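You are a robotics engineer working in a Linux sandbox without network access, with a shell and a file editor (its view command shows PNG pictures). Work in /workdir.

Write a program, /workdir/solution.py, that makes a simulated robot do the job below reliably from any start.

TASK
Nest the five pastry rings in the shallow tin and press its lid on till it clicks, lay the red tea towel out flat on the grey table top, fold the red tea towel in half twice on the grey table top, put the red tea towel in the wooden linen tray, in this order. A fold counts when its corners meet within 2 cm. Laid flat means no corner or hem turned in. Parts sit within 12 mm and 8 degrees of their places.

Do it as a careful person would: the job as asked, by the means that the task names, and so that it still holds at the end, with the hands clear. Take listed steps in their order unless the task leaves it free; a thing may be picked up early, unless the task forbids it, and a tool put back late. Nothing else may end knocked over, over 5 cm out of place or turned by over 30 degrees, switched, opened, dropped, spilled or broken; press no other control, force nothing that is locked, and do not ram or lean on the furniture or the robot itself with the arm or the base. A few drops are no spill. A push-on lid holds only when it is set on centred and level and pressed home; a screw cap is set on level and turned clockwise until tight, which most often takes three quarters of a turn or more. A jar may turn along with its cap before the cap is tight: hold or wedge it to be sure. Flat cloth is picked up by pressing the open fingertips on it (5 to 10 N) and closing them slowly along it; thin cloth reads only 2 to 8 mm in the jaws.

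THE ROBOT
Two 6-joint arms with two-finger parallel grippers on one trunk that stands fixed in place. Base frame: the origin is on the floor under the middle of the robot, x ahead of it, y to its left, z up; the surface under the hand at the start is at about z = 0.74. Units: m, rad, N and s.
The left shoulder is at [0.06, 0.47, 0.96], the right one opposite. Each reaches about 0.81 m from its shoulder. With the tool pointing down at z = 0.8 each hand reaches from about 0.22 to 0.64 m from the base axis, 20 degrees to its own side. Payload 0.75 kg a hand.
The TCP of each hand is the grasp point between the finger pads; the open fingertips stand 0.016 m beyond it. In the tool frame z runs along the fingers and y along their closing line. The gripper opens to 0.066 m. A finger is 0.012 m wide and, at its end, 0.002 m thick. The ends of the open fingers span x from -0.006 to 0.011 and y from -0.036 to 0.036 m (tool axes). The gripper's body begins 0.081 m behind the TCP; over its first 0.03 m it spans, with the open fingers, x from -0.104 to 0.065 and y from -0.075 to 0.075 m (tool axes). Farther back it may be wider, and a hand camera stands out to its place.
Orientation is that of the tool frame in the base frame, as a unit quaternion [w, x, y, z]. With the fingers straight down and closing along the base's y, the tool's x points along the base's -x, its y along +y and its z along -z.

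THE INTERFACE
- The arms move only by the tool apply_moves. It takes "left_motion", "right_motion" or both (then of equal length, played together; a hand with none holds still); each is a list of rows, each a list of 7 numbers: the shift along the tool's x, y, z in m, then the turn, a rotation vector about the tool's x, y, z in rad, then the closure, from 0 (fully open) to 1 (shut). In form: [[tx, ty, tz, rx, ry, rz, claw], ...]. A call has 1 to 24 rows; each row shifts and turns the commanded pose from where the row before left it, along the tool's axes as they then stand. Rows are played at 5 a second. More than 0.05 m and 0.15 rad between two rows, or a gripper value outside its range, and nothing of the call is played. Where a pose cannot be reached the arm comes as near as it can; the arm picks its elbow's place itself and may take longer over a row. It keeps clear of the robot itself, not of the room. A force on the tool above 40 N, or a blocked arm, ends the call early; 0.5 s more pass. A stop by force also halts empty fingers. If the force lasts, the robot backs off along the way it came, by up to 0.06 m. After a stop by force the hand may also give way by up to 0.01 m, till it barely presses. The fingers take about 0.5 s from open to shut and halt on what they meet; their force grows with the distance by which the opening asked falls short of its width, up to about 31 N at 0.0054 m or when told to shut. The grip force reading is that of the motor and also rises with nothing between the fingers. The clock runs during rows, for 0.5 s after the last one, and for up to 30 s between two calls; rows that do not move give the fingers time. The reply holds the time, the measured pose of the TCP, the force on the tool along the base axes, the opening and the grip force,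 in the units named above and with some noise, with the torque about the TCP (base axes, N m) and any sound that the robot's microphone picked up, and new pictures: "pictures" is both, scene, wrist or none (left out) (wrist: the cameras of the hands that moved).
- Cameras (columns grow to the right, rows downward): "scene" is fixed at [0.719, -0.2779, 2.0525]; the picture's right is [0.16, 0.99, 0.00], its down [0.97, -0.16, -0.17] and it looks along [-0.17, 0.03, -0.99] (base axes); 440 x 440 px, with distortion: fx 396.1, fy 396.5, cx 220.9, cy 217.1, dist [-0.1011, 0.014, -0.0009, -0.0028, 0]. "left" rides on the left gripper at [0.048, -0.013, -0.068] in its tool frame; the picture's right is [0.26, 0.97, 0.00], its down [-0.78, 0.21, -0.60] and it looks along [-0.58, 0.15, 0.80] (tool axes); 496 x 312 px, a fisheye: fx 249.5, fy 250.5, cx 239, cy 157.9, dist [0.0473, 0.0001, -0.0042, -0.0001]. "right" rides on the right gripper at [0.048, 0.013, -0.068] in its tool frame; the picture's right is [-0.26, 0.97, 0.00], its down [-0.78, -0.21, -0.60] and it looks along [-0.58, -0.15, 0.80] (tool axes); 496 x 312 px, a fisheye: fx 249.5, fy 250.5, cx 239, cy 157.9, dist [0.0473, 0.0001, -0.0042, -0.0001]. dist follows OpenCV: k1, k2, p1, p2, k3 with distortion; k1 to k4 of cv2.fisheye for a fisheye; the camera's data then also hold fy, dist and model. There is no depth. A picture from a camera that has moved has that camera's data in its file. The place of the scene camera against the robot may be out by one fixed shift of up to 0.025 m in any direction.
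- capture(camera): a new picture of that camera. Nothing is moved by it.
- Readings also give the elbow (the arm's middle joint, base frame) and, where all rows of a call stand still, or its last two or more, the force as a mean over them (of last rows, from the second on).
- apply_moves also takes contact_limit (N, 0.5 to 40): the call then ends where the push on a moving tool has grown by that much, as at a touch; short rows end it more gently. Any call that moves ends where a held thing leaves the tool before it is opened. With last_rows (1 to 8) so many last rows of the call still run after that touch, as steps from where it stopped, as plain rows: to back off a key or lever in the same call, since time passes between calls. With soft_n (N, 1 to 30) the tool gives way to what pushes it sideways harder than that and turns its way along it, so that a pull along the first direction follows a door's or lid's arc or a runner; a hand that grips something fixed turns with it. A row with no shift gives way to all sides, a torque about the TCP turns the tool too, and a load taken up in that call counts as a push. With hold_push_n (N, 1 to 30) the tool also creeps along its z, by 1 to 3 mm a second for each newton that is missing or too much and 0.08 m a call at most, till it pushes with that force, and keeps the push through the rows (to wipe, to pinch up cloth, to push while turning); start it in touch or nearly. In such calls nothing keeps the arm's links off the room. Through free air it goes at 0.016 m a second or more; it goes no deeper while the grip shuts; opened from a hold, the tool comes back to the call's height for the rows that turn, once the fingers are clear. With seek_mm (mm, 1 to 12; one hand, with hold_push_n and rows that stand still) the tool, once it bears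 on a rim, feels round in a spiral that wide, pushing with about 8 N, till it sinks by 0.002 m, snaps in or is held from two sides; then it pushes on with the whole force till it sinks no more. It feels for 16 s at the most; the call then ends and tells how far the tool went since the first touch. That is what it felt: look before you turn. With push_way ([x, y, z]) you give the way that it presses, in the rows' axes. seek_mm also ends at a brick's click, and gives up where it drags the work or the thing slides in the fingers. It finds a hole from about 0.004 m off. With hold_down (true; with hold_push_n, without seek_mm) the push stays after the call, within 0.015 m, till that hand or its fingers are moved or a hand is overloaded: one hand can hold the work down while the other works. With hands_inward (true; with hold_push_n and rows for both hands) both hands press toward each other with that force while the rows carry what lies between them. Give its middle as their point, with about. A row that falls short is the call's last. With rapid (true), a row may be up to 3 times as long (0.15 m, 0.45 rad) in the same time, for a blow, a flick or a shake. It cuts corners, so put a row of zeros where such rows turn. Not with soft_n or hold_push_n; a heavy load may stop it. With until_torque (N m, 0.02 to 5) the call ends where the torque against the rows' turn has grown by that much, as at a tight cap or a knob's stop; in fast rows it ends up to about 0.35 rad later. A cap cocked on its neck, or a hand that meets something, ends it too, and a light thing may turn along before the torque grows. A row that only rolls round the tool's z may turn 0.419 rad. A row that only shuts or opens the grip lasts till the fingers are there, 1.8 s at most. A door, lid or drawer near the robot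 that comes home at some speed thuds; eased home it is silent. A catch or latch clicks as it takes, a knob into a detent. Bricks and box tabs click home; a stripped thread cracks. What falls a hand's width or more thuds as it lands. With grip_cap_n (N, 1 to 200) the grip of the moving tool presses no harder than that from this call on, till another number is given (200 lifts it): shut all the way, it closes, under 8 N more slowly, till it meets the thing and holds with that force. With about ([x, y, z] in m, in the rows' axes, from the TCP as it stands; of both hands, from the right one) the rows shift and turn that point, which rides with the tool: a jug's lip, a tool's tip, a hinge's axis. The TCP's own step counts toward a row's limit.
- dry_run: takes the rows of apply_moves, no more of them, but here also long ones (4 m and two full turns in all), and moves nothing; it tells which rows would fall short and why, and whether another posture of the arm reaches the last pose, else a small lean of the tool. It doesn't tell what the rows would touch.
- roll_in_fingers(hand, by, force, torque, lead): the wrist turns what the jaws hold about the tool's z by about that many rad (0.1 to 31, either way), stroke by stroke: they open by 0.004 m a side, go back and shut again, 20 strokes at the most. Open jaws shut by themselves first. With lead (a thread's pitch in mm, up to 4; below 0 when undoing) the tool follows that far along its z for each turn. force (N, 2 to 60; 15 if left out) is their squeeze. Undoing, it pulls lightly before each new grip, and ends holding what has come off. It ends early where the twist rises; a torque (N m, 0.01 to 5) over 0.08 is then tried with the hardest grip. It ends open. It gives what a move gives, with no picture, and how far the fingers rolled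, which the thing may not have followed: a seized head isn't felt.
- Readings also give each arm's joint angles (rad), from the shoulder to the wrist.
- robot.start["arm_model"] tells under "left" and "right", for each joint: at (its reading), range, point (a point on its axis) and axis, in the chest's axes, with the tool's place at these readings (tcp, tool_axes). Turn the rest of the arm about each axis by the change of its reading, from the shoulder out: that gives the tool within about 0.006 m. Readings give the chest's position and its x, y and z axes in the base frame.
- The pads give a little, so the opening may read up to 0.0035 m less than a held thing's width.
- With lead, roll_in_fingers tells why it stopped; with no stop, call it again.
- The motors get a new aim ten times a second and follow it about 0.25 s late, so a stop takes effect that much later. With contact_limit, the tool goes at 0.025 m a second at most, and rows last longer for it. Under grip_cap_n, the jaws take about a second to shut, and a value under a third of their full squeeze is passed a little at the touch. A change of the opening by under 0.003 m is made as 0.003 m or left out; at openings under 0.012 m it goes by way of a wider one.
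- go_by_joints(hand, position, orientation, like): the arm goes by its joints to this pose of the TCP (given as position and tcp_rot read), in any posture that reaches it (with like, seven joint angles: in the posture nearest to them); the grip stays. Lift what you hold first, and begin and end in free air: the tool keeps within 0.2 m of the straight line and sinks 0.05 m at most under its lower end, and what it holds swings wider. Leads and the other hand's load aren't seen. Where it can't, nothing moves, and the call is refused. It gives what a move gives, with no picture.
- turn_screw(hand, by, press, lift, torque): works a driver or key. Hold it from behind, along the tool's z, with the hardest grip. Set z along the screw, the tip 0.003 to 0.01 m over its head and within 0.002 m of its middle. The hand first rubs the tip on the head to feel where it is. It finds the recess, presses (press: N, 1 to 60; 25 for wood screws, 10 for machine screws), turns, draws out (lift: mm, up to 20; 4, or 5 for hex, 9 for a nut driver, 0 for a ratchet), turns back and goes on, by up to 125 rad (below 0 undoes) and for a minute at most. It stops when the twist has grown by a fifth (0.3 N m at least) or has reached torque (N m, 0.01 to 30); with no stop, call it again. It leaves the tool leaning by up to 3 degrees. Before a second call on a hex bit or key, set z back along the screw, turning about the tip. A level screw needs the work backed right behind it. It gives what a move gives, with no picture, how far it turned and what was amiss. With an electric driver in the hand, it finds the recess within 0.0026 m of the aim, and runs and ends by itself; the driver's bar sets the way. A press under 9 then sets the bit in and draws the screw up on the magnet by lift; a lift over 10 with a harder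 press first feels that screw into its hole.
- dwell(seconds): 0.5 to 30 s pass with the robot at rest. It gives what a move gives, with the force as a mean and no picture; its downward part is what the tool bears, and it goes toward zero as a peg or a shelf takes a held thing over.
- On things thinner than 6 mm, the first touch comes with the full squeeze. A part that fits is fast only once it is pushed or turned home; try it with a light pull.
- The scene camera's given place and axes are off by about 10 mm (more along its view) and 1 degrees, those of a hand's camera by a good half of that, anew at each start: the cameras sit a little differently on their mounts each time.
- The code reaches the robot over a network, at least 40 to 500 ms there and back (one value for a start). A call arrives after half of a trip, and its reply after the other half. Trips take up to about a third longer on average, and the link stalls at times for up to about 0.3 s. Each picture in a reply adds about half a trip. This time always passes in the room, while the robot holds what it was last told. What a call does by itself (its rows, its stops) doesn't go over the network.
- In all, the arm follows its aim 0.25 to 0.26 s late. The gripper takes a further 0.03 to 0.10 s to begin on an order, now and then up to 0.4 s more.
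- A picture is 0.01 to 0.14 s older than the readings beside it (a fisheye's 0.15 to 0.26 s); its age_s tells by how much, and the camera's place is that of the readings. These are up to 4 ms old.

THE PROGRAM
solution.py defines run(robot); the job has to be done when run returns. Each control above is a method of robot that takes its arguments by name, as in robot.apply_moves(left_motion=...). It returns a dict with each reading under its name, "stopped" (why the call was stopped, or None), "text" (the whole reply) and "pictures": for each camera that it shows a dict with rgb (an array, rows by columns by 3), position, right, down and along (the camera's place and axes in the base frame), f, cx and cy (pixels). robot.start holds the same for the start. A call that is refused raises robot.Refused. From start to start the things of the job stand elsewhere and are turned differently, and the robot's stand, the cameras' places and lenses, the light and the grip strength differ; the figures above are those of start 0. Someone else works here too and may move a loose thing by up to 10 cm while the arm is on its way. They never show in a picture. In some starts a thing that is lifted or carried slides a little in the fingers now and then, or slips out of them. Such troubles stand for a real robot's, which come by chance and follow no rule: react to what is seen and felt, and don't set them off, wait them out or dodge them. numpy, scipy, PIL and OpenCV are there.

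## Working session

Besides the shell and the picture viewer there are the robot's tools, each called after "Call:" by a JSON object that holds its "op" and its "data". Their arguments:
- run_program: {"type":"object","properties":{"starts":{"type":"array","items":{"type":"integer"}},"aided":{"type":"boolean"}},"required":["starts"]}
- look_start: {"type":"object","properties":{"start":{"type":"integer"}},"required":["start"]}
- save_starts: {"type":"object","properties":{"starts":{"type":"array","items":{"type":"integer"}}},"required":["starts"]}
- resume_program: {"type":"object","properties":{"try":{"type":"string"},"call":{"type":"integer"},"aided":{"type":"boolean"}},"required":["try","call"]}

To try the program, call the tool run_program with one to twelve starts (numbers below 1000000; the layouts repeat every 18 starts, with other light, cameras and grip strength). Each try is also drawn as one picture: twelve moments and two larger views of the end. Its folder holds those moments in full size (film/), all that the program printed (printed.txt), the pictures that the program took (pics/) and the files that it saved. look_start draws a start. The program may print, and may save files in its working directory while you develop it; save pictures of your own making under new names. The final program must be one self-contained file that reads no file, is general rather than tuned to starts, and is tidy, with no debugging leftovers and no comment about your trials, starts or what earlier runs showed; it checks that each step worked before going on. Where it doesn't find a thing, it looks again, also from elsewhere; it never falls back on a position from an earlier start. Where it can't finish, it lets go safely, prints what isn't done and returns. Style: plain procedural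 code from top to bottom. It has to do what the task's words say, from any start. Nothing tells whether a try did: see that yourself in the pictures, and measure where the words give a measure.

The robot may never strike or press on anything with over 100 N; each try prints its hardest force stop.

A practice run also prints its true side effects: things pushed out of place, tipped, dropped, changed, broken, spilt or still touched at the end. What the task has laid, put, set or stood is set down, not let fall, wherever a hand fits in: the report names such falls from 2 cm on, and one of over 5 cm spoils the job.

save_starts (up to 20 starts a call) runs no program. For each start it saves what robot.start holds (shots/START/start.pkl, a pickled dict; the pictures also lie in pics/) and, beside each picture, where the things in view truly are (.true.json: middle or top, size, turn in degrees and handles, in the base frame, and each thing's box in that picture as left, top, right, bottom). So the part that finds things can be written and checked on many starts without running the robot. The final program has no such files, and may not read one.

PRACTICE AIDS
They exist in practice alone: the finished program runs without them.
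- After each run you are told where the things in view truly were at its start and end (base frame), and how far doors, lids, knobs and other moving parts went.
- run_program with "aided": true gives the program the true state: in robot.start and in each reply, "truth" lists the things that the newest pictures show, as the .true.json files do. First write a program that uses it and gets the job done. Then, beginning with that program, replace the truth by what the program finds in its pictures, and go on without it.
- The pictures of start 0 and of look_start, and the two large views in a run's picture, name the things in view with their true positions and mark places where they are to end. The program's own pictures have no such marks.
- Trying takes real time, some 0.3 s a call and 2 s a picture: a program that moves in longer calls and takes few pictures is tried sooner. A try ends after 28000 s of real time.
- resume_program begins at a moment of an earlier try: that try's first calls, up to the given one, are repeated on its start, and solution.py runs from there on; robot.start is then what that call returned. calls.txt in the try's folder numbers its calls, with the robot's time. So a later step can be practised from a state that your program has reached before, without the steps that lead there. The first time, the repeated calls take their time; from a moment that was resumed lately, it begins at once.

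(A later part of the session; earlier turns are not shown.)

```bash
cd /workdir && cat src/85_fold.py
```

```text
# ---------------------------------------------------------------- folding the towel and putting it away

LEAN = {'left': -25, 'right': 10}       # how far the fingertips swing outward as they lay a corner down


def take_over(starts, ends, ahead, marks, **options):
    """Take the held corners through marks (share of the way, height) from their starts toward their ends.
    The hands turn as the corners do."""
    reply = travel({h: [laying_pose(h, at_height(starts[h] + share * (ends[h] - starts[h]), TABLE + z), ahead, share)
                        for share, z in marks] for h in HANDS}, speed=0.12, **options)
    check_hold()
    return reply


def laying_pose(h, point, ahead, share=1.0):
    yaws = [ahead + S['facing'][h] + twist * SIDE[h] * share for twist in (90, 80, 70)]
    return leaning(h, point, yaws, ahead + 45 * SIDE[h], LEAN[h] * share)


def within(h, corner, ahead, back, inward):
    """The point so far back from a far corner, and so far toward the other one."""
    return corner - back * level(ahead) - inward * level(ahead + 90 * SIDE[h])


def draw_in(length):
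    """Lift the held edge toward the robot until nearly half of the towel hangs.
    Returns the heading of the fold, where the hands are, where the far corners should be and the marks of the way there."""
    across = at_height(tips('left') - tips('right'), 0)
    ahead, middle, rise = heading(across) - 90, (tips('left') + tips('right')) / 2, 0.625 * length - 0.054
    back = middle - (min(tips(h)[0] for h in HANDS) - 0.215) * level(ahead)
    carry([(*((middle + back) / 2)[:2], TABLE + rise / 2, ahead), (*back[:2], TABLE + rise, ahead),
           (*back[:2], TABLE + 0.77 * rise, ahead)], norm(across) / 2 + 0.002, speed=0.15)
    pairs('drawn in'); mark('drawn in')  # dev
    starts = {h: tips(h) for h in HANDS}
    corners = {h: at_height(within(h, starts[h], ahead, -0.64 * length, -0.032), CLOTH_TOP) for h in HANDS}
    return ahead, starts, corners, [(0.25, 0.72 * rise), (0.5, 0.59 * rise), (0.78, 0.09), (0.94, 0.048)]


def set_down(ends, ahead, height):
    """The left hand lets its corner drop. The right one pins its corner, opens, combs it out and pats it flat."""
    out = {h: level(ahead + 45 * SIDE[h]) for h in HANDS}
    settle_both({h: laying_pose(h, at_height(ends[h], TABLE + z), ahead) for h, z in zip(HANDS, (0.027, height + 0.009))},
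                within=0.002, speed=0.06)
    pairs('over'); mark('over'); snap('over ' + S['tag'], *HANDS)  # dev
    work_jaws(['left'], [0.03] * 4)
    p, R = tool('left')
    travel({'left': [(p + 0.025 * out['left'] + 0.014 * UP, R), (p + 0.03 * out['left'] + 0.07 * UP, R)]}, speed=0.08)
    pairs('left off')  # dev
    bear_down({'right': laying_pose('right', at_height(ends['right'], TABLE + height), ahead)}, 3)
    pairs('down'); mark('down'); snap('down ' + S['tag'], 'right'); print('pin off', mm(tips('right') - at_height(ends['right'], TABLE)))  # dev
    p, R = open_outward({'right': out['right']}, 0.036)['right']
    pairs('opened')  # dev
    settle('right', p + 0.007 * UP, R, within=0.002, tries=2, speed=0.06)
    move('right', p + 0.007 * UP + 0.033 * out['right'], R, speed=0.05)
    pairs('combed')  # dev
    bear_down({'right': (p + 0.033 * out['right'], R)}, 4)
    move('right', tool('right')[0] + 0.06 * UP, R)


def first_fold(corners):
    """Take the near edge of the flat towel over to the far one."""
    S['tag'] = 'fold 1'  # dev
    near = grip_corners({h: (corners[k], -45 * SIDE[h], 0) for k, h in enumerate(HANDS)}, {'left': -135, 'right': 135})
    end, side = match_print(S['close up']['right'], near['right'], 45, [(0, 0), (0, 0.5), (0.5, 0), (0.5, 0.5)], 0.01)[2]
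    S['stripes'] = end, 0.5 - side
    print('stripes', end, side); pairs('scraped 1'); mark('scraped 1')  # dev
    ahead, starts, far, marks = draw_in(TOWEL[0])
    tails = {'left': (0.041, 0.028), 'right': (0.032, 0.035)}
    reply = take_over(starts, {h: within(h, far[h], ahead, *tails[h]) for h in HANDS}, ahead, marks[:3], rest=2, pictures='wrist')
    keep('half over fold 1', [look(h, reply) for h in HANDS]); pairs('half over')  # dev
    for h, stripes in zip(HANDS, ((0.5 - end, 0.5 - side), (side, 0.5 - end))):
        misfit, tip, _ = match_print(look(h, reply), far[h], ahead - 135 * SIDE[h], [stripes], 0.04)
        print('far corner', h, '%.3f' % misfit, mm(tip), mm(tip - far[h]))  # dev
        far[h] = tip
    ends = {h: within(h, far[h], ahead, *tails[h]) for h in HANDS}
    across = ends['left'] - ends['right']
    excess = max(0, norm(across) - norm(starts['left'] - starts['right']) - 0.002)
    ends = {h: ends[h] - SIDE[h] * excess / 2 * unit(across) for h in HANDS}
    print('excess', mm(excess), 'span', mm(norm(across)))  # dev
    take_over(starts, ends, ahead, marks[3:])
    set_down(ends, ahead, 0.005)
    pairs('FOLD1'); mark('fold 1'); S['tag'] = 'after 1'  # dev
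    see_corners({h: (far[h], ahead - 135 * SIDE[h], 0) for h in HANDS})  # dev
    return (far['left'] + far['right']) / 2 - TOWEL[0] / 4 * level(ahead), ahead


def find_folded(guess, ahead):
    """The middle of the folded towel, the heading of its edges that lies nearest to ahead, and its size."""
    rest_hand('left')
    views = table_views([(guess[0] + 0.05, guess[1] + 0.03, 20), (guess[0] - 0.05, guess[1] - 0.03, 0)], 0.33)
    keep('folded', views)  # dev
    outline = towel_outline(chart(views, guess - 0.26, guess + 0.26, TABLE + 0.008, 0.002))
    (x, y), size, angle = cv2.minAreaRect((1000 * outline[:, :2]).astype(np.float32))
    quarter = round((ahead - angle) / 90)
    size = np.array(size)[::-1 if quarter % 2 else 1] / 1000
    print('folded', round(x), round(y), size, angle + 90 * quarter)  # dev
    return np.array([x / 1000, y / 1000, CLOTH_TOP]), angle + 90 * quarter, size


def turn_folded(middle, ahead, goal, way, radius):
    """Turn the folded towel on the table until it has its middle at the goal and its heading ahead has become way."""
    for _ in range(3):
        turn_on_table(middle, goal, 1.08 * (way - ahead), radius)
        middle, found, size = find_folded(goal, way)
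        ahead = found if size[0] < size[1] else found + 90 * np.sign(ahead - way)
        pairs('turned')  # dev
        if abs(ahead - way) < 12 and norm(middle - goal) < 0.035:
            return middle, ahead, size
    raise Trouble('the folded towel could not be turned')


def second_fold(middle, ahead):
    """Turn the doubled towel so that its right edge is near, and take that over to the far one."""
    S['tag'] = 'fold 2'  # dev
    middle, across, size = turn_folded(middle, ahead, np.array([0.45, S['lane'] + 0.045, CLOTH_TOP]), -82, 0.105)
    mark('turned')  # dev
    ahead = across + 90
    grip_corners({h: (middle - size[1] / 2 * level(ahead) - SIDE[h] * size[0] / 2 * level(across) + 0.005 * UP * (h == 'left'),
                      ahead - 45 * SIDE[h], -30) for h in HANDS}, {'left': -135, 'right': -45})
    pairs('scraped 2'); mark('scraped 2')  # dev
    ahead, starts, far, marks = draw_in(TOWEL[1])
    reply = take_over(starts, {h: within(h, far[h], ahead, 0.033, 0.032) for h in HANDS}, ahead, marks[:2], rest=2, pictures='wrist')
    view, guess = look('right', reply), far['right'] + 0.003 * UP
    keep('half over fold 2', [look(h, reply) for h in HANDS]); pairs('half over')  # dev
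    outer = corner_in(view, guess, ahead + 135, guess[2])[0]
    upper = match_print(view, outer, ahead + 135, [S['stripes']], 0.015)[1]
    print('far corner 2', mm(outer), 'from guess', mm(outer - guess), 'upper', mm(upper - outer))  # dev
    corner = (outer + upper) / 2
    shift = within('right', corner, ahead, 0.035, 0.031) - starts['right']
    ends = {h: starts[h] + shift for h in HANDS}
    take_over(starts, ends, ahead, marks[2:])
    set_down(ends, ahead, 0.008)
    stack('FOLD2'); mark('fold 2'); S['tag'] = 'after 2'  # dev
    see_corners({'right': (corner, ahead + 135, 0)})  # dev
    return at_height(within('right', corner, ahead, TOWEL[1] / 4, TOWEL[0] / 4), CLOTH_TOP), ahead


def restore_tray(drawn):
    """Draw the tray back by as much as it was drawn aside. Returns it."""
    tray = find_tray()
    home = tray[0][1] + drawn
    for _ in range(3):
        if abs(home - tray[0][1]) < 0.015:
            break
        draw_tray(tray, home - tray[0][1])
        tray = find_tray()
    return tray


def put_away(middle, ahead, drawn):
    """Turn the towel's spine to the tray, draw the tray back, and lift the towel into it by the spine."""
    h, width, lift = 'right', 0.058, 0.1
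    rest_hand('left')
    yaw = (find_tray()[1] + 90) % 180 - 90
    middle, inward, size = turn_folded(middle, ahead, np.array([0.41, S['lane'] + 0.05, CLOTH_TOP]), yaw + 90, 0.095)
    stack('spun'); mark('spun')  # dev
    tray = restore_tray(drawn)
    for _ in range(3):
        middle, inward, size = find_folded(middle, inward)
        if scrape({h: pinching_pose(h, middle - (size[0] / 2 + 0.004 - width / 2) * level(inward), inward, -90)},
                  {h: level(inward)}, width):
            break
        release([h])
    else:
        raise Trouble('the folded towel could not be pinched up')
    stack('gripped'); mark('gripped')  # dev
    yaw = (tray[1] + 90) % 180 - 90
    start, end = tips(h), tray[0] - 0.052 * level(yaw + 90)
    travel({h: [reaching(h, at_height(start + t * (end - start), TABLE + z), yaw)
                for t, z in ((0.06, lift), (0.45, lift), (0.82, 0.9 * lift), (0.95, 0.045), (1.0, 0.022))]}, speed=0.1)
    stack('laid')  # dev
    work_jaws([h], [0.05] * 4)
    travel({h: [(tool(h)[0] + 0.08 * UP, tool(h)[1])]}, speed=0.1)
    stack('TRAY'); mark('in tray')  # dev
    keep('tray', table_views([(*tray[0][:2], 0)], 0.3))  # dev
```

```bash
cd /workdir && cat src/70_cloth.py
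```

```text
# ---------------------------------------------------------------- seeing the towel

TOWEL = np.array([0.51, 0.35])
CHECK = 0.039               # one red and one white stripe of its print
CLOTH_TOP = TABLE + 0.003


def cloth_pixels(view, points, step):
    """For points of a level plane: whether this picture shows them, and whether it shows the towel there."""
    uv = project(view, points)
    t, light = sample(view['tint'], uv), np.exp(sample(view['shade'], uv)[..., 1]) - 25
    redness = cv2.GaussianBlur(t[..., 0] + 0.6 * t[..., 1], (0, 0), 0.0008 / step)
    seen = sample(view['free'], uv) > 0.99
    red = cv2.morphologyEx(((redness > 0.33) & seen & (t[..., 1] > -0.45)).astype(np.uint8), cv2.MORPH_OPEN, disc(1))
    near = seen & (cv2.dilate(red, disc(int(0.022 / step))) > 0)
    grey = near & (np.abs(redness) < 0.04)
    table = np.percentile(light[grey], 60) if grey.any() else 0
    pale = near & (redness > 0.05) & (t[..., 1] > -0.17) & (light > 1.06 * table)
    cloth = cv2.morphologyEx(((red > 0) | pale).astype(np.uint8), cv2.MORPH_CLOSE, disc(int(0.004 / step)))
    cloth = cv2.morphologyEx(ndimage.binary_fill_holes(cloth).astype(np.uint8), cv2.MORPH_OPEN, disc(int(0.002 / step)))
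    dark = cv2.dilate(((light < 0.45 * table) & (cloth == 0)).astype(np.uint8), disc(2))
    return seen & (dark == 0), cloth


def chart(views, low, high, z=CLOTH_TOP, step=0.001):
    """A map of a level plane: 1 on the towel, 0 off it and 0.5 where no picture tells."""
    points = plane(low, high, z, step)
    total, weights = 0.5e-9, 1e-9
    for view in views:
        seen, cloth = cloth_pixels(view, points, step)
        ray = view['place'] - points
        weight = seen * (ray[..., 2] / norm(ray) ** 3) ** 2
        total, weights = total + weight * cloth, weights + weight
    return dict(points=points, step=step, cloth=(total / weights).astype(np.float32))


def on_chart(plan, points):
    return sample(plan['cloth'], ((points[..., :2] - plan['points'][0, 0, :2]) / plan['step'])[..., ::-1], 0.5)


def find_corner(plan, guess, inward, radius=0.04):
    """The towel's corner near this place that opens about this way: its tip, its middle heading and a score."""
    plan = dict(plan, cloth=cv2.GaussianBlur(plan['cloth'], (0, 0), 0.0015 / plan['step']))
    along = np.arange(0.004, 0.05, 0.003)[:, None]

    def score(tip, first, last):
        total = 0
        for way, side in ((first, 90), (last, -90)):
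            hem = tip[..., None, :] + along * level(way)
            for offset in (0.003, 0.012, -0.003, -0.012):
                total = total + np.sign(offset) * on_chart(plan, hem + offset * level(way + side)).mean(-1) / 4
        return total

    tips = plane(guess - radius, guess + radius, plan['points'][0, 0, 2], 0.003).reshape(-1, 3)
    ways = inward + np.arange(-48, 49, 8)
    scores = np.array([score(tips, way - 45, way + 45) for way in ways])
    i, j = np.unravel_index(scores.argmax(), scores.shape)
    start = np.r_[1000 * tips[j, :2], ways[i] - 45, ways[i] + 45]
    fit = minimize(lambda x: 2e-4 * (x[3] - x[2] - 90) ** 2 - score(at_height(x / 1000, 0), x[2], x[3]), start,
                   method='Nelder-Mead', options=dict(initial_simplex=np.r_[[start], start + 3 * np.eye(4)], xatol=0.1))
    keep_chart(plan, [(at_height(fit.x / 1000, tips[0, 2]), fit.x[2:].mean(), -fit.fun)])  # dev
    return at_height(fit.x / 1000, tips[0, 2]), fit.x[2:].mean(), -fit.fun


def match_print(view, guess, inward, choices, radius):
    """The corner whose checks fit the picture best: its misfit, its tip and its first stripes.
    choices: for both hems, anticlockwise, whether the first stripe along the other one is red (0) or white (0.5)."""
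    step, size = 0.001, 0.06
    points = plane(guess - radius - size, guess + radius + size + step / 2, guess[2], step)
    pixels = project(view, points)
    seen = (sample(view['free'], pixels) > 0.99).astype(np.float32)
    red = np.clip(sample(view['tint'][..., 0] + 0.6 * view['tint'][..., 1], pixels) / 0.5, 0, 1.4)
    patch = plane((-size, -size), (size + step / 2,) * 2, 0, step)
    best = (np.inf,)
    for way in inward + np.arange(-12, 13, 3):
        u, v = (patch @ level(way + side) for side in (-45, 45))
        window = ((np.minimum(u, v) > -0.015) & (np.maximum(u, 0) + np.maximum(v, 0) < size) & (norm(patch) < size))
        for stripes in choices:
            a, b = ((w / CHECK + first) % 1 < 0.5 for w, first in zip((u, v), stripes))
            model = (0.2 + 0.8 * (a | b) + 0.4 * (a & b)) * (np.minimum(u, v) > 0)
            model = cv2.GaussianBlur(model.astype(np.float32), (0, 0), 1)
            misfit = sum(cv2.matchTemplate(seen * image, window.astype(np.float32) * kernel, cv2.TM_CCORR)
                         for image, kernel in ((red ** 2 - 0.15, 1), (red, -2 * model), (1, model ** 2)))
            misfit = 0.15 + misfit / window.sum()
            i, j = np.unravel_index(misfit.argmin(), misfit.shape)
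            if misfit[i, j] < best[0]:
                best = (misfit[i, j], points[i + len(patch) // 2, j + len(patch) // 2], stripes)
    return best


def towel_outline(plan):
    """The points of the largest patch of towel on a map."""
    labels, count = ndimage.label(plan['cloth'] > 0.6)
    sizes = np.bincount(labels.ravel())[1:]
    if not count or sizes.max() * plan['step'] ** 2 < 0.01:
        raise Trouble('the towel was not found')
    return plan['points'][labels == 1 + sizes.argmax()]


def outermost(points, way):
    return points[np.argmax(points @ level(way))]


def find_back(views):
    """How far ahead the table top is clear: up to the first shadow and edge that run across it."""
    points = plane((0.66, -0.32), (0.86, 0.04), TABLE, 0.002)
    shade = mosaic(views, points, lambda view: view['shade'][..., 2])
    edges = np.median(np.abs(shade[4:] - shade[:-4]) * (shade[4:] * shade[:-4] > 0), axis=1)
    return points[2 + np.argmax(np.r_[edges[:-1] > 0.045, True]), 0, 0] + 0.018


# ---------------------------------------------------------------- handling cloth

PAD = np.array([PAD_X, 0.0, TIP])       # the middle between the fingertips, in the tool's axes
REST = {'left': (np.array([0.30, 0.24, 0.97]), hand_axes(-40)), 'right': (np.array([0.30, -0.40, 0.97]), hand_axes(20))}


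def tips(h):
    p, R = tool(h)
    return p + R @ PAD


def posed(point, R):
    """The tool pose with the fingertips at this point."""
    return point - R @ PAD, R


def leaning(h, point, yaws, toward, lean):
    """The tool pose with the fingertips at this point and swung toward a heading, in the first of the yaws that suits."""
    R = rot(np.radians(lean) * np.cross(level(toward), UP))
    return handiest(h, [(abs(tilt) / 20 + abs(yaw - yaws[0]) / 8, posed(point, R @ hand_axes(yaw, tilt)), [])
                        for tilt in range(-20, 50, 5) for yaw in yaws])


def reaching(h, point, yaw, room=0.1):
    """The tool pose with the fingertips at this point and this heading, leaning no more than the joints' room needs."""
    outward, best = level(heading(point - shoulder(h))), (-np.inf, None)
    near = norm((point - shoulder(h))[:2]) < 0.6 and point[0] < 0.3
    for tilt in np.radians(np.arange(0, 112, 2)):
        z = np.sin(tilt) * (level(180) if near and point[2] < 0.9 else outward) - np.cos(tilt) * UP
        y = unit(np.cross(level(yaw), z))
        R = np.array([np.cross(y, z), y, z]).T
        best = max(best, (slack(h, point - R @ PAD, R), (point - R @ PAD, R)), key=lambda choice: choice[0])
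        if best[0] > room:
            break
    return best[1]


def rest_hand(h):
    fly(h, REST[h], 0.9, claw=0)


def overhead_pose(h, point, distance, yaw):
    """A pose from which the hand's camera sees a point as nearly from straight above as the arm allows."""
    choices = []
    for turn in (0, -20, 20, -40, 40):
        for tilt in range(-25, 41, 5):
            R = hand_axes(yaw + turn, tilt)
            choices.append((abs(turn) / 40 + (tilt + 25) / 20, (viewing(h, point, R, distance), R), []))
    return handiest(h, choices)


def look_from(poses):
    reply = fly_both(poses, 0.83, claw=0, rest=2, pictures='wrist')
    return {h: look(h, reply) for h in poses}


def corner_in(view, guess, inward, z=CLOTH_TOP):
    S['charted'] = view  # dev
    return find_corner(chart([view], guess - 0.11, guess + 0.11, z), guess, inward)


def see_corners(guesses):
    """Each hand looks closely at a corner, given as (place, heading inward, heading of the hand)."""
    S['close up'] = look_from({h: overhead_pose(h, place + 0.02 * level(inward), 0.19, yaw)
                               for h, (place, inward, yaw) in guesses.items()})
    keep(S.get('tag'), S['close up'].values())  # dev
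    return {h: corner_in(S['close up'][h], place, inward, place[2]) for h, (place, inward, _) in guesses.items()}


def bear_down(poses, force):
    """Lower the aims below these poses until each tool bears so many newtons more than in free air.
    The soft joints would let the fingertips slide away from the shoulder, so the aims also come in."""
    aims, lowering = {h: p.copy() for h, (p, R) in poses.items()}, list(poses)
    for _ in range(10):
        travel({h: [(aims[h], poses[h][1])] for h in lowering}, speed=0.07)
        for h in list(lowering):
            missing = min(force + 3.5 - S['reading'][h + '_contact_force'][2], 8)
            outward = at_height(aims[h] - shoulder(h), 0)
            if missing < 1.5 or h in S['adrift']:
                lowering.remove(h)
            else:
                astray = at_height(tips(h) - poses[h][0] - poses[h][1] @ PAD, 0)
                aims[h] = aims[h] - 0.6 * astray - missing * (0.0006 * unit(outward) + (0.0002 + 0.003 * outward @ outward) * UP)
        if not lowering:
            break
    return aims


def slide(strokes, force=5):
    """Press the shut fingertips on the cloth and draw it along the table, each hand from a start to an end."""
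    ways = {h: [reaching(h, start + t * (end - start), 0) for t in (0.0, 0.5, 1.0)] for h, (start, end) in strokes.items()}
    fly_both({h: (way[0][0] + 0.03 * UP, way[0][1]) for h, way in ways.items()}, 0.81, claw=1)
    aims = bear_down({h: way[0] for h, way in ways.items()}, force)
    travel({h: [(p + aims[h] - way[0][0], R) for p, R in way[1:]] for h, way in ways.items()}, speed=0.08)
    travel({h: [(tool(h)[0] + 0.04 * UP, tool(h)[1])] for h in ways})


def work_jaws(hands, widths):
    """Take the fingers through these openings, one a row. The hands stir a little so that no row waits."""
    stirs = [0.001 * (k % 2) * UP for k in range(len(widths))][::-1]
    play({h: [(S['command'][h][0] + stir, S['command'][h][1]) for stir in stirs] for h in hands},
         {h: [claw_for(w) for w in widths] for h in hands})


def squeeze(hands):
    """Fingers that halt early on cloth are opened a little and shut again until they hold it firmly."""
    for _ in range(3):
        weak = [h for h in hands if S['reading'][h + '_grip_force'] < 14]
        if not weak:
            break
        work_jaws(weak, [max(0.0035, *(gap(h) + 0.0005 for h in weak))] * 2)
        work_jaws(weak, [0.0] * 2)


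def has_cloth(h):
    return 0.0008 < gap(h) < 0.012


def pinching_pose(h, point, inward, side):
    """The fingertips round this point, closing along a heading; the hand leans along the ridge if it has to."""
    choices = []
    for tilt in range(-40, 46, 5):
        p, R = posed(point, hand_axes(inward + side, tilt))
        choices.append((abs(tilt) / 20, (p, R), [p - 0.012 * UP, p - [0.02, 0, 0]]))
    return handiest(h, choices)


def fingertips(h, inward):
    """The ends of the outer and the inner finger."""
    across = tool(h)[1][:, 1] * np.sign(tool(h)[1][:, 1] @ inward) * (gap(h) / 2 + 0.001)
    return tips(h) - across, tips(h) + across


def rocked(pose, inward, angle):
    """A pose turned about its fingertips; a positive angle lowers the outer finger."""
    R = rot(angle * np.cross(inward, UP)) @ pose[1]
    return pose[0] + (pose[1] - R) @ PAD, R


def set_fingers(poses, inward, width, force):
    """Press the open fingertips down so that both bear. Returns by how much the inner one stands higher."""
    def rock(angles):
        play({h: [rocked(S['command'][h], inward[h], angle)] for h, angle in angles.items()})
        return {h: np.array(fingertips(h, inward[h]))[:, 2] for h in poses}

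    fly_both({h: (p + 0.045 * UP, R) for h, (p, R) in poses.items()}, 0.81, claw=claw_for(width))
    settle_both({h: (p + 0.025 * UP, R) for h, (p, R) in poses.items()})
    bear_down(poses, force)
    on_outer = rock({h: 0.06 for h in poses})
    heights = rock({h: -0.12 for h in poses})
    steps = {h: heights[h][1] - on_outer[h][0] for h in poses}
    for _ in range(4):
        misses = {h: (steps[h] + 0.0002 + heights[h][0] - heights[h][1]) / (width + 0.002) for h in poses}
        if max(np.abs(list(misses.values()))) < 0.005:
            break
        heights = rock(misses)
    return steps


def scrape(poses, inward, width):
    """Pinch up all layers at an edge: the inner finger pins them, the outer one pushes their hems along the table.
    Returns whether every hand holds cloth."""
    steps = set_fingers(poses, inward, width, 7)
    pins = {h: fingertips(h, inward[h])[1] for h in poses}
    start, lead = dict(S['command']), {h: 0.003 * inward[h] for h in poses}
    widths = np.linspace(width, 0.012, 11)
    for first in (1, 6):
        paths = {}
        for h in poses:
            step = np.clip(steps[h], 0.0, 0.005)
            paths[h] = [rocked((start[h][0] + lead[h] + inward[h] * (width - w) / 2, start[h][1]), inward[h],
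                               step / (max(w, 0.016) + 0.002) - step / (width + 0.002)) for w in widths[first:first + 5]]
            paths[h].append((paths[h][-1][0] - 0.001 * UP, paths[h][-1][1]))
        if 'force' in str(play(paths, {h: [claw_for(w) for w in widths[first - 1:first + 5]] for h in poses})['stopped']):
            return False
        for h in poses:
            lead[h] = lead[h] + 0.7 * ((pins[h] - fingertips(h, inward[h])[1]) @ inward[h]) * inward[h]
    play({h: [path[-2], path[-1]] for h, path in paths.items()}, {h: [1, 1] for h in poses})
    squeeze(poses)
    S['adrift'].clear()
    travel({h: [posed(tips(h) + 0.025 * UP, R)] for h, (p, R) in poses.items()}, speed=0.08)
    print('scraped', mm(list(steps.values())), [(h, gap(h), S['reading'][h + '_grip_force']) for h in poses])  # dev
    return all(has_cloth(h) for h in poses)


def grip_corners(guesses, facing):
    """Both hands pinch up a near corner across its diagonal. Returns the corners as they lay."""
    width = 0.054
    for nearest in (0.232, 0.222, 0.215, 0.215, 0.215, 0.215):
        found = see_corners(guesses)
        print('corners', S.get('tag'), seen(found)); pairs(S.get('tag'))  # dev
        guesses = {h: (at_height(tip, guesses[h][0][2]), *guesses[h][1:]) for h, (tip, _, _) in found.items()}
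        too_near = {h: tip + 0.05 * level(way) for h, (tip, way, _) in found.items() if tip[0] < nearest}
        if too_near:
            slide({h: (start, start + [0.255 - found[h][0][0], 0, 0]) for h, start in too_near.items()})
        elif scrape({h: pinching_pose(h, at_height(tip, CLOTH_TOP) + (width / 2 - 0.004) * level(way), way, facing[h] + 45 * SIDE[h])
                     for h, (tip, way, _) in found.items()}, {h: level(way) for h, (_, way, _) in found.items()}, width):
            S['facing'] = facing
            return {h: tip for h, (tip, _, _) in found.items()}
        else:
            release()
    raise Trouble('a corner of the towel could not be pinched up')


def turn_on_table(middle, goal, turn, radius):
    """Two fingertips press the folded towel and turn it (degrees) while its middle slides to a goal."""
    def pose(h, t):
        across = 105 + (t - 0.5) * turn
        place = at_height(middle + [1 - (1 - t) ** 2, t ** 3, 0] * (goal - middle), CLOTH_TOP)
        return reaching(h, place + SIDE[h] * (radius + min(0.002, 0.01 * t)) * level(across), across - 100 + 20 * SIDE[h])

    fly_both({h: (pose(h, 0)[0] + 0.04 * UP, pose(h, 0)[1]) for h in HANDS}, 0.81, claw=1)
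    stages = np.linspace(0, 1, int(abs(turn) / 35) + 2)
    for first, last in zip(stages, stages[1:]):
        ways = {h: [pose(h, t) for t in np.linspace(first, last, 5)] for h in HANDS}
        aims = bear_down({h: way[0] for h, way in ways.items()}, 6)
        travel({h: [(p + aims[h] - way[0][0], R) for p, R in way[1:]] for h, way in ways.items()}, speed=0.08)
    travel({h: [(tool(h)[0] + 0.04 * UP, tool(h)[1])] for h in HANDS})


def holding_poses(marks, half, room):
    """Poses of both hands that hold an edge, for marks (x, y, z and the heading across the edge) of its middle."""
    return {h: [reaching(h, np.array(middle) + half * level(ahead + 90 * SIDE[h]), ahead + S['facing'][h], room)
                for *middle, ahead in marks] for h in HANDS}


def check_hold():
    if not all(has_cloth(h) for h in HANDS):
        raise Trouble('the towel slipped out of the fingers')


def carry(marks, half, room=0.1, **options):
    """Take the edge that both hands hold through these marks, the hands ending twice half apart."""
    across = tips('left') - tips('right')
    marks = np.array([[*(tips('left') + tips('right')) / 2, heading(across) - 90], *marks])
    dense = np.concatenate([np.linspace(a, b, int(max(norm(b[:3] - a[:3]) / 0.04, abs(b[3] - a[3]) / 15)) + 2)[1:]
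                            for a, b in zip(marks, marks[1:])])
    travel(holding_poses(dense, half, room), **{'speed': 0.2, **options})
    check_hold()


def sweep(marks, half, room):
    """Take the held edge through these marks quickly, one a row."""
    paths = {}
    for h, poses in holding_poses(marks, half, room).items():
        q = [read_joints(h)] + [joints_for(h, *pose) for pose in poses]
        paths[h] = [forward(h, b + friction_lead(h, b, (b - a) / 0.01)) for a, b in zip(q, q[1:])]
    play(paths, rapid=True)


def open_outward(outward, width):
    """Open the jaws by the outer fingers alone while the inner ones stay. Returns the poses that this leads to."""
    across = {h: tool(h)[1][:, 1] * np.sign(tool(h)[1][:, 1] @ way) for h, way in outward.items()}
    ends = {h: (tool(h)[0] + width / 2 * across[h], tool(h)[1]) for h in outward}
    widths = np.linspace(0, width, 6)[1:]
    play({h: [(S['command'][h][0] + w / 2 * across[h], S['command'][h][1]) for w in widths] for h in outward},
         {h: [claw_for(w) for w in (*widths[1:], width)] for h in outward})
    return ends


def release(hands=HANDS):
    jaws({h: 0.05 for h in hands}, rows=3)
    travel({h: [(tool(h)[0] + 0.08 * UP, tool(h)[1])] for h in hands}, speed=0.12)
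```

```bash
cd /workdir && cat src/10_base.py src/20_motion.py; cat exp/dev.py; cat exp/e76.py; cat build.sh
```

```text
"""Nest the pastry rings in the tin, press its lid on, then spread, fold and put away the tea towel."""
import cv2
import numpy as np
from scipy import ndimage, sparse
from scipy.linalg import block_diag
from scipy.optimize import least_squares, minimize
from scipy.sparse.csgraph import connected_components
from scipy.spatial import cKDTree
from scipy.spatial.transform import Rotation

HANDS = ('left', 'right')
SIDE = {'left': 1.0, 'right': -1.0}
UP = np.array([0.0, 0.0, 1.0])
JAW = 0.066                 # widest opening
TIP = 0.016                 # fingertips beyond the TCP
FINGER = [(0.016, -0.002, 0.009, 0.002), (-0.010, -0.008, 0.012, 0.011), (-0.035, -0.014, 0.016, 0.025),
          (-0.055, -0.020, 0.020, 0.050), (-0.068, -0.030, 0.005, 0.050)]   # sections: z, least x, most x, thickness
GRIPPER = np.array([[x, side * y, -0.081] for x, y in ((0.072, 0.04), (0.02, 0.078), (-0.045, 0.05)) for side in (-1, 1)])
TRUNK = np.array([0.162, 0.91])     # front and top of the platform that the arms stand on
UPPER_ARM = np.array([0.05955, 0.0, 0.3])
FOREARM = 0.3
WRIST = 0.1998
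JOINT_LOW = np.array([-2.9, -1.7, 0.25, -2.9, 0.25, -2.9])
JOINT_HIGH = np.array([2.9, 1.195, 3.0, 2.9, 2.15, 2.9])
MID_POSTURE = np.array([0.7, 0.4, 1.4, 0.0, 1.4, 0.7])

S = {}                      # what is known about the robot and the table right now


class Trouble(Exception):
    """A step could not be done."""


# ---------------------------------------------------------------- geometry

def unit(v):
    v = np.asarray(v, float)
    return v / np.maximum(np.linalg.norm(v, axis=-1, keepdims=True), 1e-12)


def norm(v):
    return np.linalg.norm(v, axis=-1)


def rot(v):
    return cv2.Rodrigues(np.asarray(v, float))[0]


def rotvec(R):
    return Rotation.from_matrix(R).as_rotvec()


def rot_z(a):
    c, s = np.cos(a), np.sin(a)
    return np.array([[c, -s, 0], [s, c, 0], [0, 0, 1.0]])


def rot_y(a):
    c, s = np.cos(a), np.sin(a)
    return np.array([[c, 0, s], [0, 1.0, 0], [-s, 0, c]])


def swing(a, b):
    """The smallest turn that takes direction a to direction b."""
    axis = np.cross(a, b)
    return rot(unit(axis) * np.arctan2(norm(axis), np.dot(a, b)))


def degrees_between(a, b):
    return np.degrees(np.arccos(np.clip(unit(a) @ unit(b), -1, 1)))


def heading(v):
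    return np.degrees(np.arctan2(v[1], v[0]))


def level(degrees):
    """The level direction with this heading."""
    return np.array([np.cos(np.radians(degrees)), np.sin(np.radians(degrees)), 0.0])


def at_height(p, z):
    return np.array([p[0], p[1], z])


def hand_axes(yaw=0.0, tilt=0.0, roll=0.0):
    """Fingers down and camera facing heading yaw; tilt swings the fingertips forward (degrees)."""
    return rot_z(np.radians(yaw)) @ rot_y(-np.radians(tilt)) @ rot([np.radians(roll), 0, 0]) @ np.diag([-1.0, 1.0, -1.0])


# ---------------------------------------------------------------- arm model

def shoulder(h):
    return np.array([0.06, 0.47 * SIDE[h], 0.96])


def forward(h, q):
    """Tool pose of the ideal arm at joint angles q."""
    s = -SIDE[h]
    upper = rot_z(s * q[0]) @ rot_y(q[1])
    fore = upper @ rot_y(q[2])
    R = fore @ rot_z(s * q[3]) @ rot_y(q[4]) @ rot_z(s * q[5])
    return shoulder(h) + upper @ UPPER_ARM + FOREARM * fore[:, 2] + WRIST * R[:, 2], R


def inverse(h, p, R):
    """Joint angles of the ideal arm, elbow up; the arm is stretched toward a pose that is too far."""
    s = -SIDE[h]
    w = p - WRIST * R[:, 2] - shoulder(h)
    turn = np.arctan2(w[1], w[0])
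    length, crook = norm(UPPER_ARM), np.arctan2(UPPER_ARM[0], UPPER_ARM[2])
    bend = np.arccos(np.clip((w @ w - length ** 2 - FOREARM ** 2) / (2 * length * FOREARM), -1, 1))
    lean = np.arctan2(np.hypot(w[0], w[1]), w[2]) - np.arctan2(FOREARM * np.sin(bend), length + FOREARM * np.cos(bend))
    M = (rot_z(turn) @ rot_y(lean + bend)).T @ R
    return np.array([s * turn, lean - crook, bend + crook, s * np.arctan2(M[1, 2], M[0, 2]),
                     np.arccos(np.clip(M[2, 2], -1, 1)), s * np.arctan2(M[2, 1], -M[2, 0])])


def true_tool(h, q, errors):
    """Tool pose at read joint angles q. errors: joint zeros, camera mount, arm base, joint gains (6 each)."""
    p, R = forward(h, q + errors[:6] + errors[18:24] * (q - MID_POSTURE))
    B = rot(errors[15:18])
    return shoulder(h) + errors[12:15] + B @ (p - shoulder(h)), B @ R


def true_camera(h, q, errors):
    p, R = true_tool(h, q, errors)
    place, axes = S['mount'][h]
    return p + R @ (place + errors[6:9]), R @ rot(errors[9:12]) @ axes


def joints_for(h, p, R):
    """The joint readings at which the tool truly has this pose."""
    e = S['errors'][h]
    B = rot(e[15:18])
    q = inverse(h, shoulder(h) + B.T @ (p - shoulder(h) - e[12:15]), B.T @ R)
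    return (q - e[:6] + e[18:24] * MID_POSTURE) / (1 + e[18:24])


def slack(h, p, R):
    """How far the joints stay from their ends (rad) and the gripper from the trunk (0.1 m); below 0 is out of reach."""
    q = joints_for(h, p, R)
    p, R = forward(h, q)
    body = p + GRIPPER @ R.T
    return min(np.min(q - JOINT_LOW), np.min(JOINT_HIGH - q), 10 * np.min(np.max(body[:, ::2] - TRUNK, axis=1)))


def read_pose(h):
    w, x, y, z = S['reading'][h + '_tcp_rot']
    return np.array(S['reading'][h + '_position'], float), Rotation.from_quat([x, y, z, w]).as_matrix()


def read_joints(h):
    return inverse(h, *read_pose(h))


def tool(h):
    """Where the tool truly is."""
    return true_tool(h, read_joints(h), S['errors'][h])


def gap(h):
    return S['reading'][h + '_finger_gap']


# ---------------------------------------------------------------- moving

def call(control, **arguments):
    reply = getattr(S['robot'], control)(**arguments)
    S['reading'] = {**S['reading'], **reply}
    S['heard'] += str(reply.get('heard') or '')
    return reply


def play(paths, claws=None, pictures=None, **options):
    """Send the hands through lists of commanded poses, one pose a row. Returns the last reply."""
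    count = len(next(iter(paths.values())))
    for first in range(0, count, 24):
        motions = {}
        for h, poses in paths.items():
            rows = []
            for k in range(first, min(first + 24, count)):
                (p0, R0), (p, R) = S['command'][h], poses[k]
                if claws and h in claws:
                    S['claw'][h] = float(np.clip(claws[h][k], 0, 1))
                rows.append([float(v) for v in (*(R0.T @ (p - p0)), *rotvec(R0.T @ R), S['claw'][h])])
                S['command'][h] = (p, R)
            motions[h + '_motion'] = rows
        if pictures and first + 24 >= count:
            options['pictures'] = pictures
        reply = call('apply_moves', **motions, **options)
        if reply['stopped'] or 'out of reach' in reply['text']:
            print('a move fell short:', reply['stopped'] or [reply[k] for k in reply if 'out of reach' in k])
            for h in paths:
                S['command'][h] = read_pose(h)
                S['adrift'].add(h)
            break
    return reply


def between(a, b, t):
    return a[0] + t * (b[0] - a[0]), a[1] @ rot(t * rotvec(a[1].T @ b[1]))


def eased(courses, speed, spin=0.6):
    """Rows along routes of commanded poses, with a soft start and end so that the arm does not overshoot."""
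    cost = np.max([[max(norm(b[0] - a[0]) / speed, norm(rotvec(a[1].T @ b[1])) / spin, 1e-6)
                    for a, b in zip(route, route[1:])] for route in courses.values()], axis=0)
    marks = np.r_[0, np.cumsum(cost)] / 0.2
    for count in range(1, 400):
        k = np.arange(count)
        pace = np.minimum(1.0, np.minimum((k + 1) / 2.5, ((count - k) / 4.0) ** 1.5))
        if pace.sum() >= marks[-1]:
            break
    places = np.interp(np.cumsum(pace) / pace.sum() * marks[-1], marks, np.arange(len(marks)))
    index = np.minimum(places.astype(int), len(cost) - 1)
    return {h: [between(route[i], route[i + 1], t - i) for i, t in zip(index, places)] for h, route in courses.items()}


def friction_lead(h, q, ways):
    """How far the command must lie beyond q for the joints to get there, moving these ways (-1 to 1)."""
    load = 1.0 + 2.6 * np.sin(q[1]) + 1.0 * np.sin(q[1] + q[2])
    rising = np.array([-0.006, -0.008 * load, -0.008, -0.006, -0.007, -0.006])
    sinking = np.array([0.006, 0.007, 0.012, 0.006, 0.007, 0.006])
    share = (np.clip(ways, -1, 1) + 1) / 2
    learned = S['lead'][h]
    return (1 - share) * (rising + learned[0]) + share * (sinking + learned[1])


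def travel(ways, speed=0.22, claws=None, rest=0, **options):
    """Take the hands through lists of true poses (of equal length)."""
    courses, ends = {}, {}
    for h, poses in ways.items():
        before, last = read_joints(h), tool(h)
        courses[h] = [S['command'][h]]
        for pose in poses:
            q = joints_for(h, *pose)
            share = min(1.0, 0.03 / max(norm(pose[0] - last[0]), 0.2 * norm(rotvec(last[1].T @ pose[1])), 1e-6))
            near = before if share == 1.0 else joints_for(h, *between(pose, last, share))
            way = np.clip((q - near) / 0.0012, -1, 1)
            courses[h].append(forward(h, q + friction_lead(h, q, way)))
            before, last = q, pose
        ends[h] = (q, way)
    paths = {h: path + path[-1:] * rest for h, path in eased(courses, speed).items()}
    count = len(next(iter(paths.values())))
    reply = play(paths, {h: [c] * count for h, c in (claws or {}).items()}, **options)
    S['last aim'] = ends
    return reply


def move(h, p, R, claw=None, **options):
    return travel({h: [(np.asarray(p, float), R)]}, claws=None if claw is None else {h: claw}, **options)


def learn_friction(h):
    """Take what the last move through free air left over into the lead of later ones."""
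    q, way = S['last aim'][h]
    miss = np.clip(q - read_joints(h), -0.012, 0.012) * (np.abs(way) > 0.9)
    S['lead'][h] += np.array([np.where(way < 0, 0.7, 0.3), np.where(way > 0, 0.7, 0.3)]) * miss
    S['lead'][h] = np.clip(S['lead'][h], -0.025, 0.025)


def settle_both(poses, within=0.0015, tries=2, **options):
    """Move one or both hands through free air, then take up what the joints' friction has left over."""
    for _ in range(tries):
        reply = travel({h: [pose] for h, pose in poses.items()}, **{'speed': 0.1, **options})
        for h in poses:
            learn_friction(h)
        if all(norm(tool(h)[0] - p) < within for h, (p, R) in poses.items()):
            break
    return reply


def settle(h, p, R, within=0.0008, tries=3, **options):
    return settle_both({h: (p, R)}, within, tries, **options)


def resync(h):
    """Bring the robot's aim and ours together again after a move that fell short."""
    p, R = read_pose(h)
    x, y, z, w = Rotation.from_matrix(R).as_quat()
    try:
        call('go_by_joints', hand=h, position=p.tolist(), orientation=[w, x, y, z])
    except S['robot'].Refused:
        pass
    S['command'][h] = (p, R)
    S['adrift'].discard(h)


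def raised(pose, height):
    return at_height(pose[0], max(pose[0][2], height)), pose[1]


def routes(starts, goals):
    """Poses from start to goal for each hand, straight in the joints so that none passes its end, and without a dip."""
    ends = {h: (joints_for(h, *starts[h]), joints_for(h, *goals[h])) for h in goals}
    steps = np.linspace(0, 1, int(max(np.abs(b - a).max() for a, b in ends.values()) / 0.15) + 2)[1:]
    return {h: [raised(true_tool(h, a + t * (b - a), S['errors'][h]), min(starts[h][0][2], goals[h][0][2])) for t in steps]
            for h, (a, b) in ends.items()}


def fly_both(goals, height, claw=None, **options):
    """One or both hands go up to a safe height, across, and down to their goals."""
    for h in S['adrift'] & set(goals):
        resync(h)
    starts = {h: raised(tool(h), height) for h in goals}
    across = routes(starts, {h: raised(goal, height) for h, goal in goals.items()})
    up = int(any(starts[h][0][2] > tool(h)[0][2] + 0.003 for h in goals))
    down = int(any(p[2] < height for p, _ in goals.values()))
    return travel({h: [starts[h]] * up + across[h] + [goals[h]] * down for h in goals},
                  claws=None if claw is None else {h: claw for h in goals}, **options)


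def fly(h, goal, height, claw=None, **options):
    return fly_both({h: goal}, height, claw, **options)


def handiest(h, choices, hindrance=None):
    """Of choices (cost, pose, more places to be reached with its axes), the pose that suits the arm best."""
    best = (np.inf, None)
    for cost, (p, R), places in sorted(choices, key=lambda choice: choice[0]):
        if cost >= best[0]:
            break
        room = min(slack(h, place, R) for place in (p, *places))
        cost += 15 * max(0.0, 0.14 - room) + 50 * max(0.0, 0.04 - room)
        if cost < best[0] and room > 0:
            best = min(best, (cost + (hindrance(p, R) if hindrance else 0), (p, R)), key=lambda choice: choice[0])
    if best[1] is None:
        raise Trouble('a place is out of reach')
    return best[1]


def claw_for(width):
    return 1 - min(width, JAW) / JAW


def jaws(widths, rows=3, **options):
    """Open or shut the fingers gradually while the hands stay."""
    claws = {h: list(np.linspace(S['claw'][h], claw_for(w), rows + 1)[1:]) + [claw_for(w)] for h, w in widths.items()}
    return play({h: [S['command'][h]] * (rows + 1) for h in widths}, claws, **options)


def begin(robot):
    S.update(robot=robot, reading=dict(robot.start), adrift=set(), heard='', held=None, things={})
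    S['command'] = {h: read_pose(h) for h in HANDS}
    S['claw'] = {h: claw_for(gap(h)) for h in HANDS}
    S['errors'] = {h: np.zeros(24) for h in HANDS}
    S['lead'] = {h: np.zeros((2, 6)) for h in HANDS}


# ---- development harness
import pickle, time, os
np.set_printoptions(precision=4, suppress=True, linewidth=200)
LOG = []
_call = call
def call(control, **arguments):
    if S['reading']['clock'] > S.get('limit', 1e9): raise RuntimeError('time limit')
    S.setdefault('heard', '')
    reply = _call(control, **arguments)
    if reply.get('heard'): print('HEARD', reply['heard'])
    if control != 'capture':
        S['n'] = S.get('n', 0) + 1
    LOG.append(dict(control=control, n=S.get('n', 0), r={k: v for k, v in reply.items() if k != 'text'}, cmd=dict(S['command']), claw=dict(S['claw']), tag=S.get('tag', '')))
    return reply
def save(name='state'):
    pickle.dump({k: v for k, v in S.items() if k != 'robot'}, open(name + '.pkl', 'wb'))
    print('saved', name, 'at call', S.get('n'), 'clock', S['reading']['clock'])
def savelog():
    pickle.dump(LOG, open('log.pkl', 'wb'))
def restore(robot, path):
    S.update(pickle.load(open(path, 'rb')))
    S['robot'] = robot
    S['reading'] = {**S['reading'], **robot.start}
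def show(h, p=None, tag=''):
    P, R = tool(h)
    r = S['reading']
    print(tag, h, r['clock'], 'at', P, '' if p is None else 'err %s' % np.round((P - p) * 1000, 1), 'F', r[h + '_contact_force'], 'gap', gap(h), r[h + '_grip_force'])
def truth():
    r = call('capture', camera='scene')
    return {t['name']: t for t in r['truth']}
def start_number():
    return int(os.getcwd().split('start')[-1].split('_')[0])
def quick(robot):
    begin(robot)
    path = '/workdir/cal/%d.pkl' % start_number()
    if os.path.exists(path):
        S.update(pickle.load(open(path, 'rb')))
        return False
    S['views'] = survey()
    pickle.dump({k: S[k] for k in ('errors', 'mount', 'fingers', 'views')}, open(path, 'wb'))
    return True
def towel_truth(tag=''):
    t = truth().get('red tea towel')
    if t is None:
        print(tag, 'towel not in view'); return None
    c = np.array(t['own_corners'])
    print(tag, 'towel', c.round(3).tolist(), 'open', t['lies_open'], 'top', t['top_z'], 'sides', norm(c - np.roll(c, -1, 0)).round(3), {k: v for k, v in t.items() if k not in ('own_corners', 'corners', 'name', 'box', 'lies_open', 'top_z', 'centre')})
    return c
import builtins, sys
def print(*a, **k):
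    if os.path.basename(os.path.dirname(os.getcwd())) == 'runs':
        with open('out.txt', 'a') as f: builtins.print('[%s]' % S.get('reading', {}).get('clock', 0), *a, file=f)
    else:
        builtins.print(*a, **k)
def rejoin(robot, folder):
    restore(robot, '/workdir/runs/%s/state.pkl' % folder)
    log = pickle.load(open('/workdir/runs/%s/log.pkl' % folder, 'rb'))
    entry = [l for l in log if l['control'] != 'capture' and l['r'].get('clock', 0) <= robot.start['clock'] + 0.01][-1]
    S['command'], S['claw'], S['adrift'] = dict(entry['cmd']), dict(entry['claw']), set()
    S['reading'] = {**S['reading'], **entry['r'], **robot.start}
    print('rejoined at', entry['r']['clock'], robot.start['clock'])
def tname(n): return {'tin':'shallow tin','lid':'deep tin lid'}.get(n,n+' pastry ring')
def trace(what, name, pose, score, views, *more):
    T = {t['name']: t for t in S['reading'].get('truth', [])}.get(tname(name))
    print(what, name, 'score %.2f' % score, 'foot', (pose[0] * 1000).round(1), 'tilt %.1f' % degrees_between(pose[1], UP), '' if T is None else 'true %s %s' % (((middle_of(name, pose) - T['centre']) * 1000).round(), T['tilt']), *more)
    S.setdefault('trace', []).append(dict(what=what, name=name, pose=pose, score=score, clock=S['reading']['clock'], others=others_than(name), held=S['held'], views=[{k: v[k] for k in v if k not in ('tint', 'shade', 'free', 'with held', *RINGS)} for v in views]))
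def save(name='state'):
    slim = lambda v: {k: v[k] for k in v if k not in ('tint', 'shade', 'free', 'with held', *RINGS)}
    pickle.dump({k: ([slim(x) for x in v] if k in ('views', 'pics', 'over') else v) for k, v in S.items() if k != 'robot'}, open(name + '.pkl', 'wb'))
    print('saved', name, 'at call', S.get('n'), 'clock', S['reading']['clock'])
def keep_chart(plan, corners=()):
    views = S.get('charted'); views = views if isinstance(views, list) else [views]
    P = plan['points']; best = np.zeros(P.shape[:2]); im = np.zeros(P.shape[:2] + (3,), np.uint8)
    for v in views:
        uv = project(v, P); d = v['place'] - P; w = ((sample(v['free'], uv) > 0.99) + 1e-3) * d[..., 2] / norm(d) ** 3
        m = w > best; im[m] = sample(v['rgb'], uv)[m]; best = np.maximum(best, w)
    im = im[:, :, ::-1].copy(); c = (plan['cloth'] > 0.55).astype(np.uint8)
    im[(c - cv2.erode(c, disc(1))) > 0] = (0, 255, 0)
    for tip, way, sc in corners:
        for an in (way - 45, way + 45):
            cv2.line(im, *[tuple((((q[:2] - P[0, 0, :2]) / plan['step'])[::-1]).round().astype(int).tolist()) for q in (tip, tip + 0.05 * level(an))], (255, 255, 0), 1)
    im = np.ascontiguousarray(im[::-1, ::-1])
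    cv2.putText(im, '%d ' % S['reading']['clock'] + ' '.join('%.2f' % c[2] for c in corners), (3, 14), 0, 0.45, (0, 255, 255), 1)
    S.setdefault('charts', []).append(im)
def prepare(robot):
    quick(robot)
    S['grey'] = {h: table_tint([v for v in S['views'] if v['hand'] == h]) for h in HANDS}
    for v in S['views']: develop(v)
def towel_truth(tag=''):
    if 'truth' not in S['robot'].start: return None
    t = truth().get('red tea towel')
    if t is None:
        print(tag, 'towel not in view'); return None
    c = np.array(t['own_corners'])
    print(tag, 'towel', c.round(3).tolist(), 'open', t['lies_open'], 'top', t['top_z'])
    return c
def skip_rings():
    S['board'] = find_slab(BOARD, S['views'], (0.1, -0.1), (0.7, 0.5))
    import json, glob
    for f in glob.glob('/workdir/shots/%d/pics/*.true.json' % (start_number() % 18)) + glob.glob('/workdir/shots/%d/pics/*.true.json' % (start_number() % 18 + 18)):
        for t in json.load(open(f))['things']:
            if t['name'] == 'shallow tin': S['things']['tin'] = (np.array(t['centre']), UP)
def save(name='state'):
    slim = lambda v: {k: v[k] for k in v if k not in ('tint', 'shade', 'free', 'with held', *RINGS)}
    pickle.dump({k: ([slim(x) for x in v] if k in ('views', 'pics', 'over') else v) for k, v in S.items() if k not in ('robot', 'charted')}, open(name + '.pkl', 'wb'))
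    print('saved', name, 'at call', S.get('n'), 'clock', S['reading']['clock'])
def pairs(tag):
    if 'truth' not in S['robot'].start: return None
    t = truth().get('red tea towel')
    if t is None: print(tag, 'not seen'); return
    c = np.array(t['own_corners']); mm = lambda v: (v * 1000).round().astype(int).tolist()
    print(tag, 'A-D', mm(c[0] - c[3]), 'B-C', mm(c[1] - c[2]), 'C', mm(c[2]), 'D', mm(c[3]), 'top', t['top_z'], 'open', t['lies_open'], 'spread', round(1000 * max(norm(a - b) for a in c for b in c)))
    S.setdefault('pairs', []).append((tag, S['reading']['clock'], c, {h: tips(h) for h in HANDS}))
    return c
def mark(name):
    print('MARK', name, S['reading']['clock'])
import traceback
mm = lambda v: (np.asarray(v) * 1000).round().astype(int).tolist()
def keep(tag, views):
    for v in views: S.setdefault('pics', []).append(dict(v, clock=S['reading']['clock'], tag=tag))
def snap(tag, *hands): keep(tag, [look(h) for h in hands])
def stack(tag):
    c = pairs(tag)
    if c is not None: print('STACK', tag, 'A,B,C from D', mm(c - c[3])[:3], 'spread', round(1000 * max(norm(a - b) for a in c for b in c)), 'xy', round(1000 * max(norm((a - b)[:2]) for a in c for b in c)))
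    return c
def seen(found): return {h: (f[0].round(4).tolist(), round(f[1]), round(float(f[2]), 2)) for h, f in found.items()}
def save(name='state'):
    slim = lambda v: {k: v[k] for k in v if k not in ('tint', 'shade', 'free', 'with held', *RINGS)}
    pickle.dump({k: ([slim(x) for x in v] if k in ('views', 'pics', 'over') else v) for k, v in S.items() if k not in ('robot', 'charted', 'close up')}, open(name + '.pkl', 'wb'))
    print('saved', name, 'at call', S.get('n'), 'clock', S['reading']['clock'])
def run(robot):
    prepare(robot); S['limit'] = 470; S['pics'] = []
    try:
        skip_rings(); rest_hand('left'); drawn = clear_lane()
        corners = spread_towel(); mark('flat')
        put_away(*second_fold(*first_fold(corners)), drawn)
        print('DONE')
    except Exception:
        print('Error', traceback.format_exc()[-500:])
    save(); savelog()
#!/bin/bash
# build.sh [exp main]  -> solution.py
cd /workdir
if [ -n "$1" ]; then cat $(ls src/[0-8]*.py) exp/dev.py "$@" > solution.py; else cat src/*.py > solution.py; fi
cat $(ls src/[0-8]*.py) exp/dev.py > lib.py
python3 -m py_compile solution.py
```

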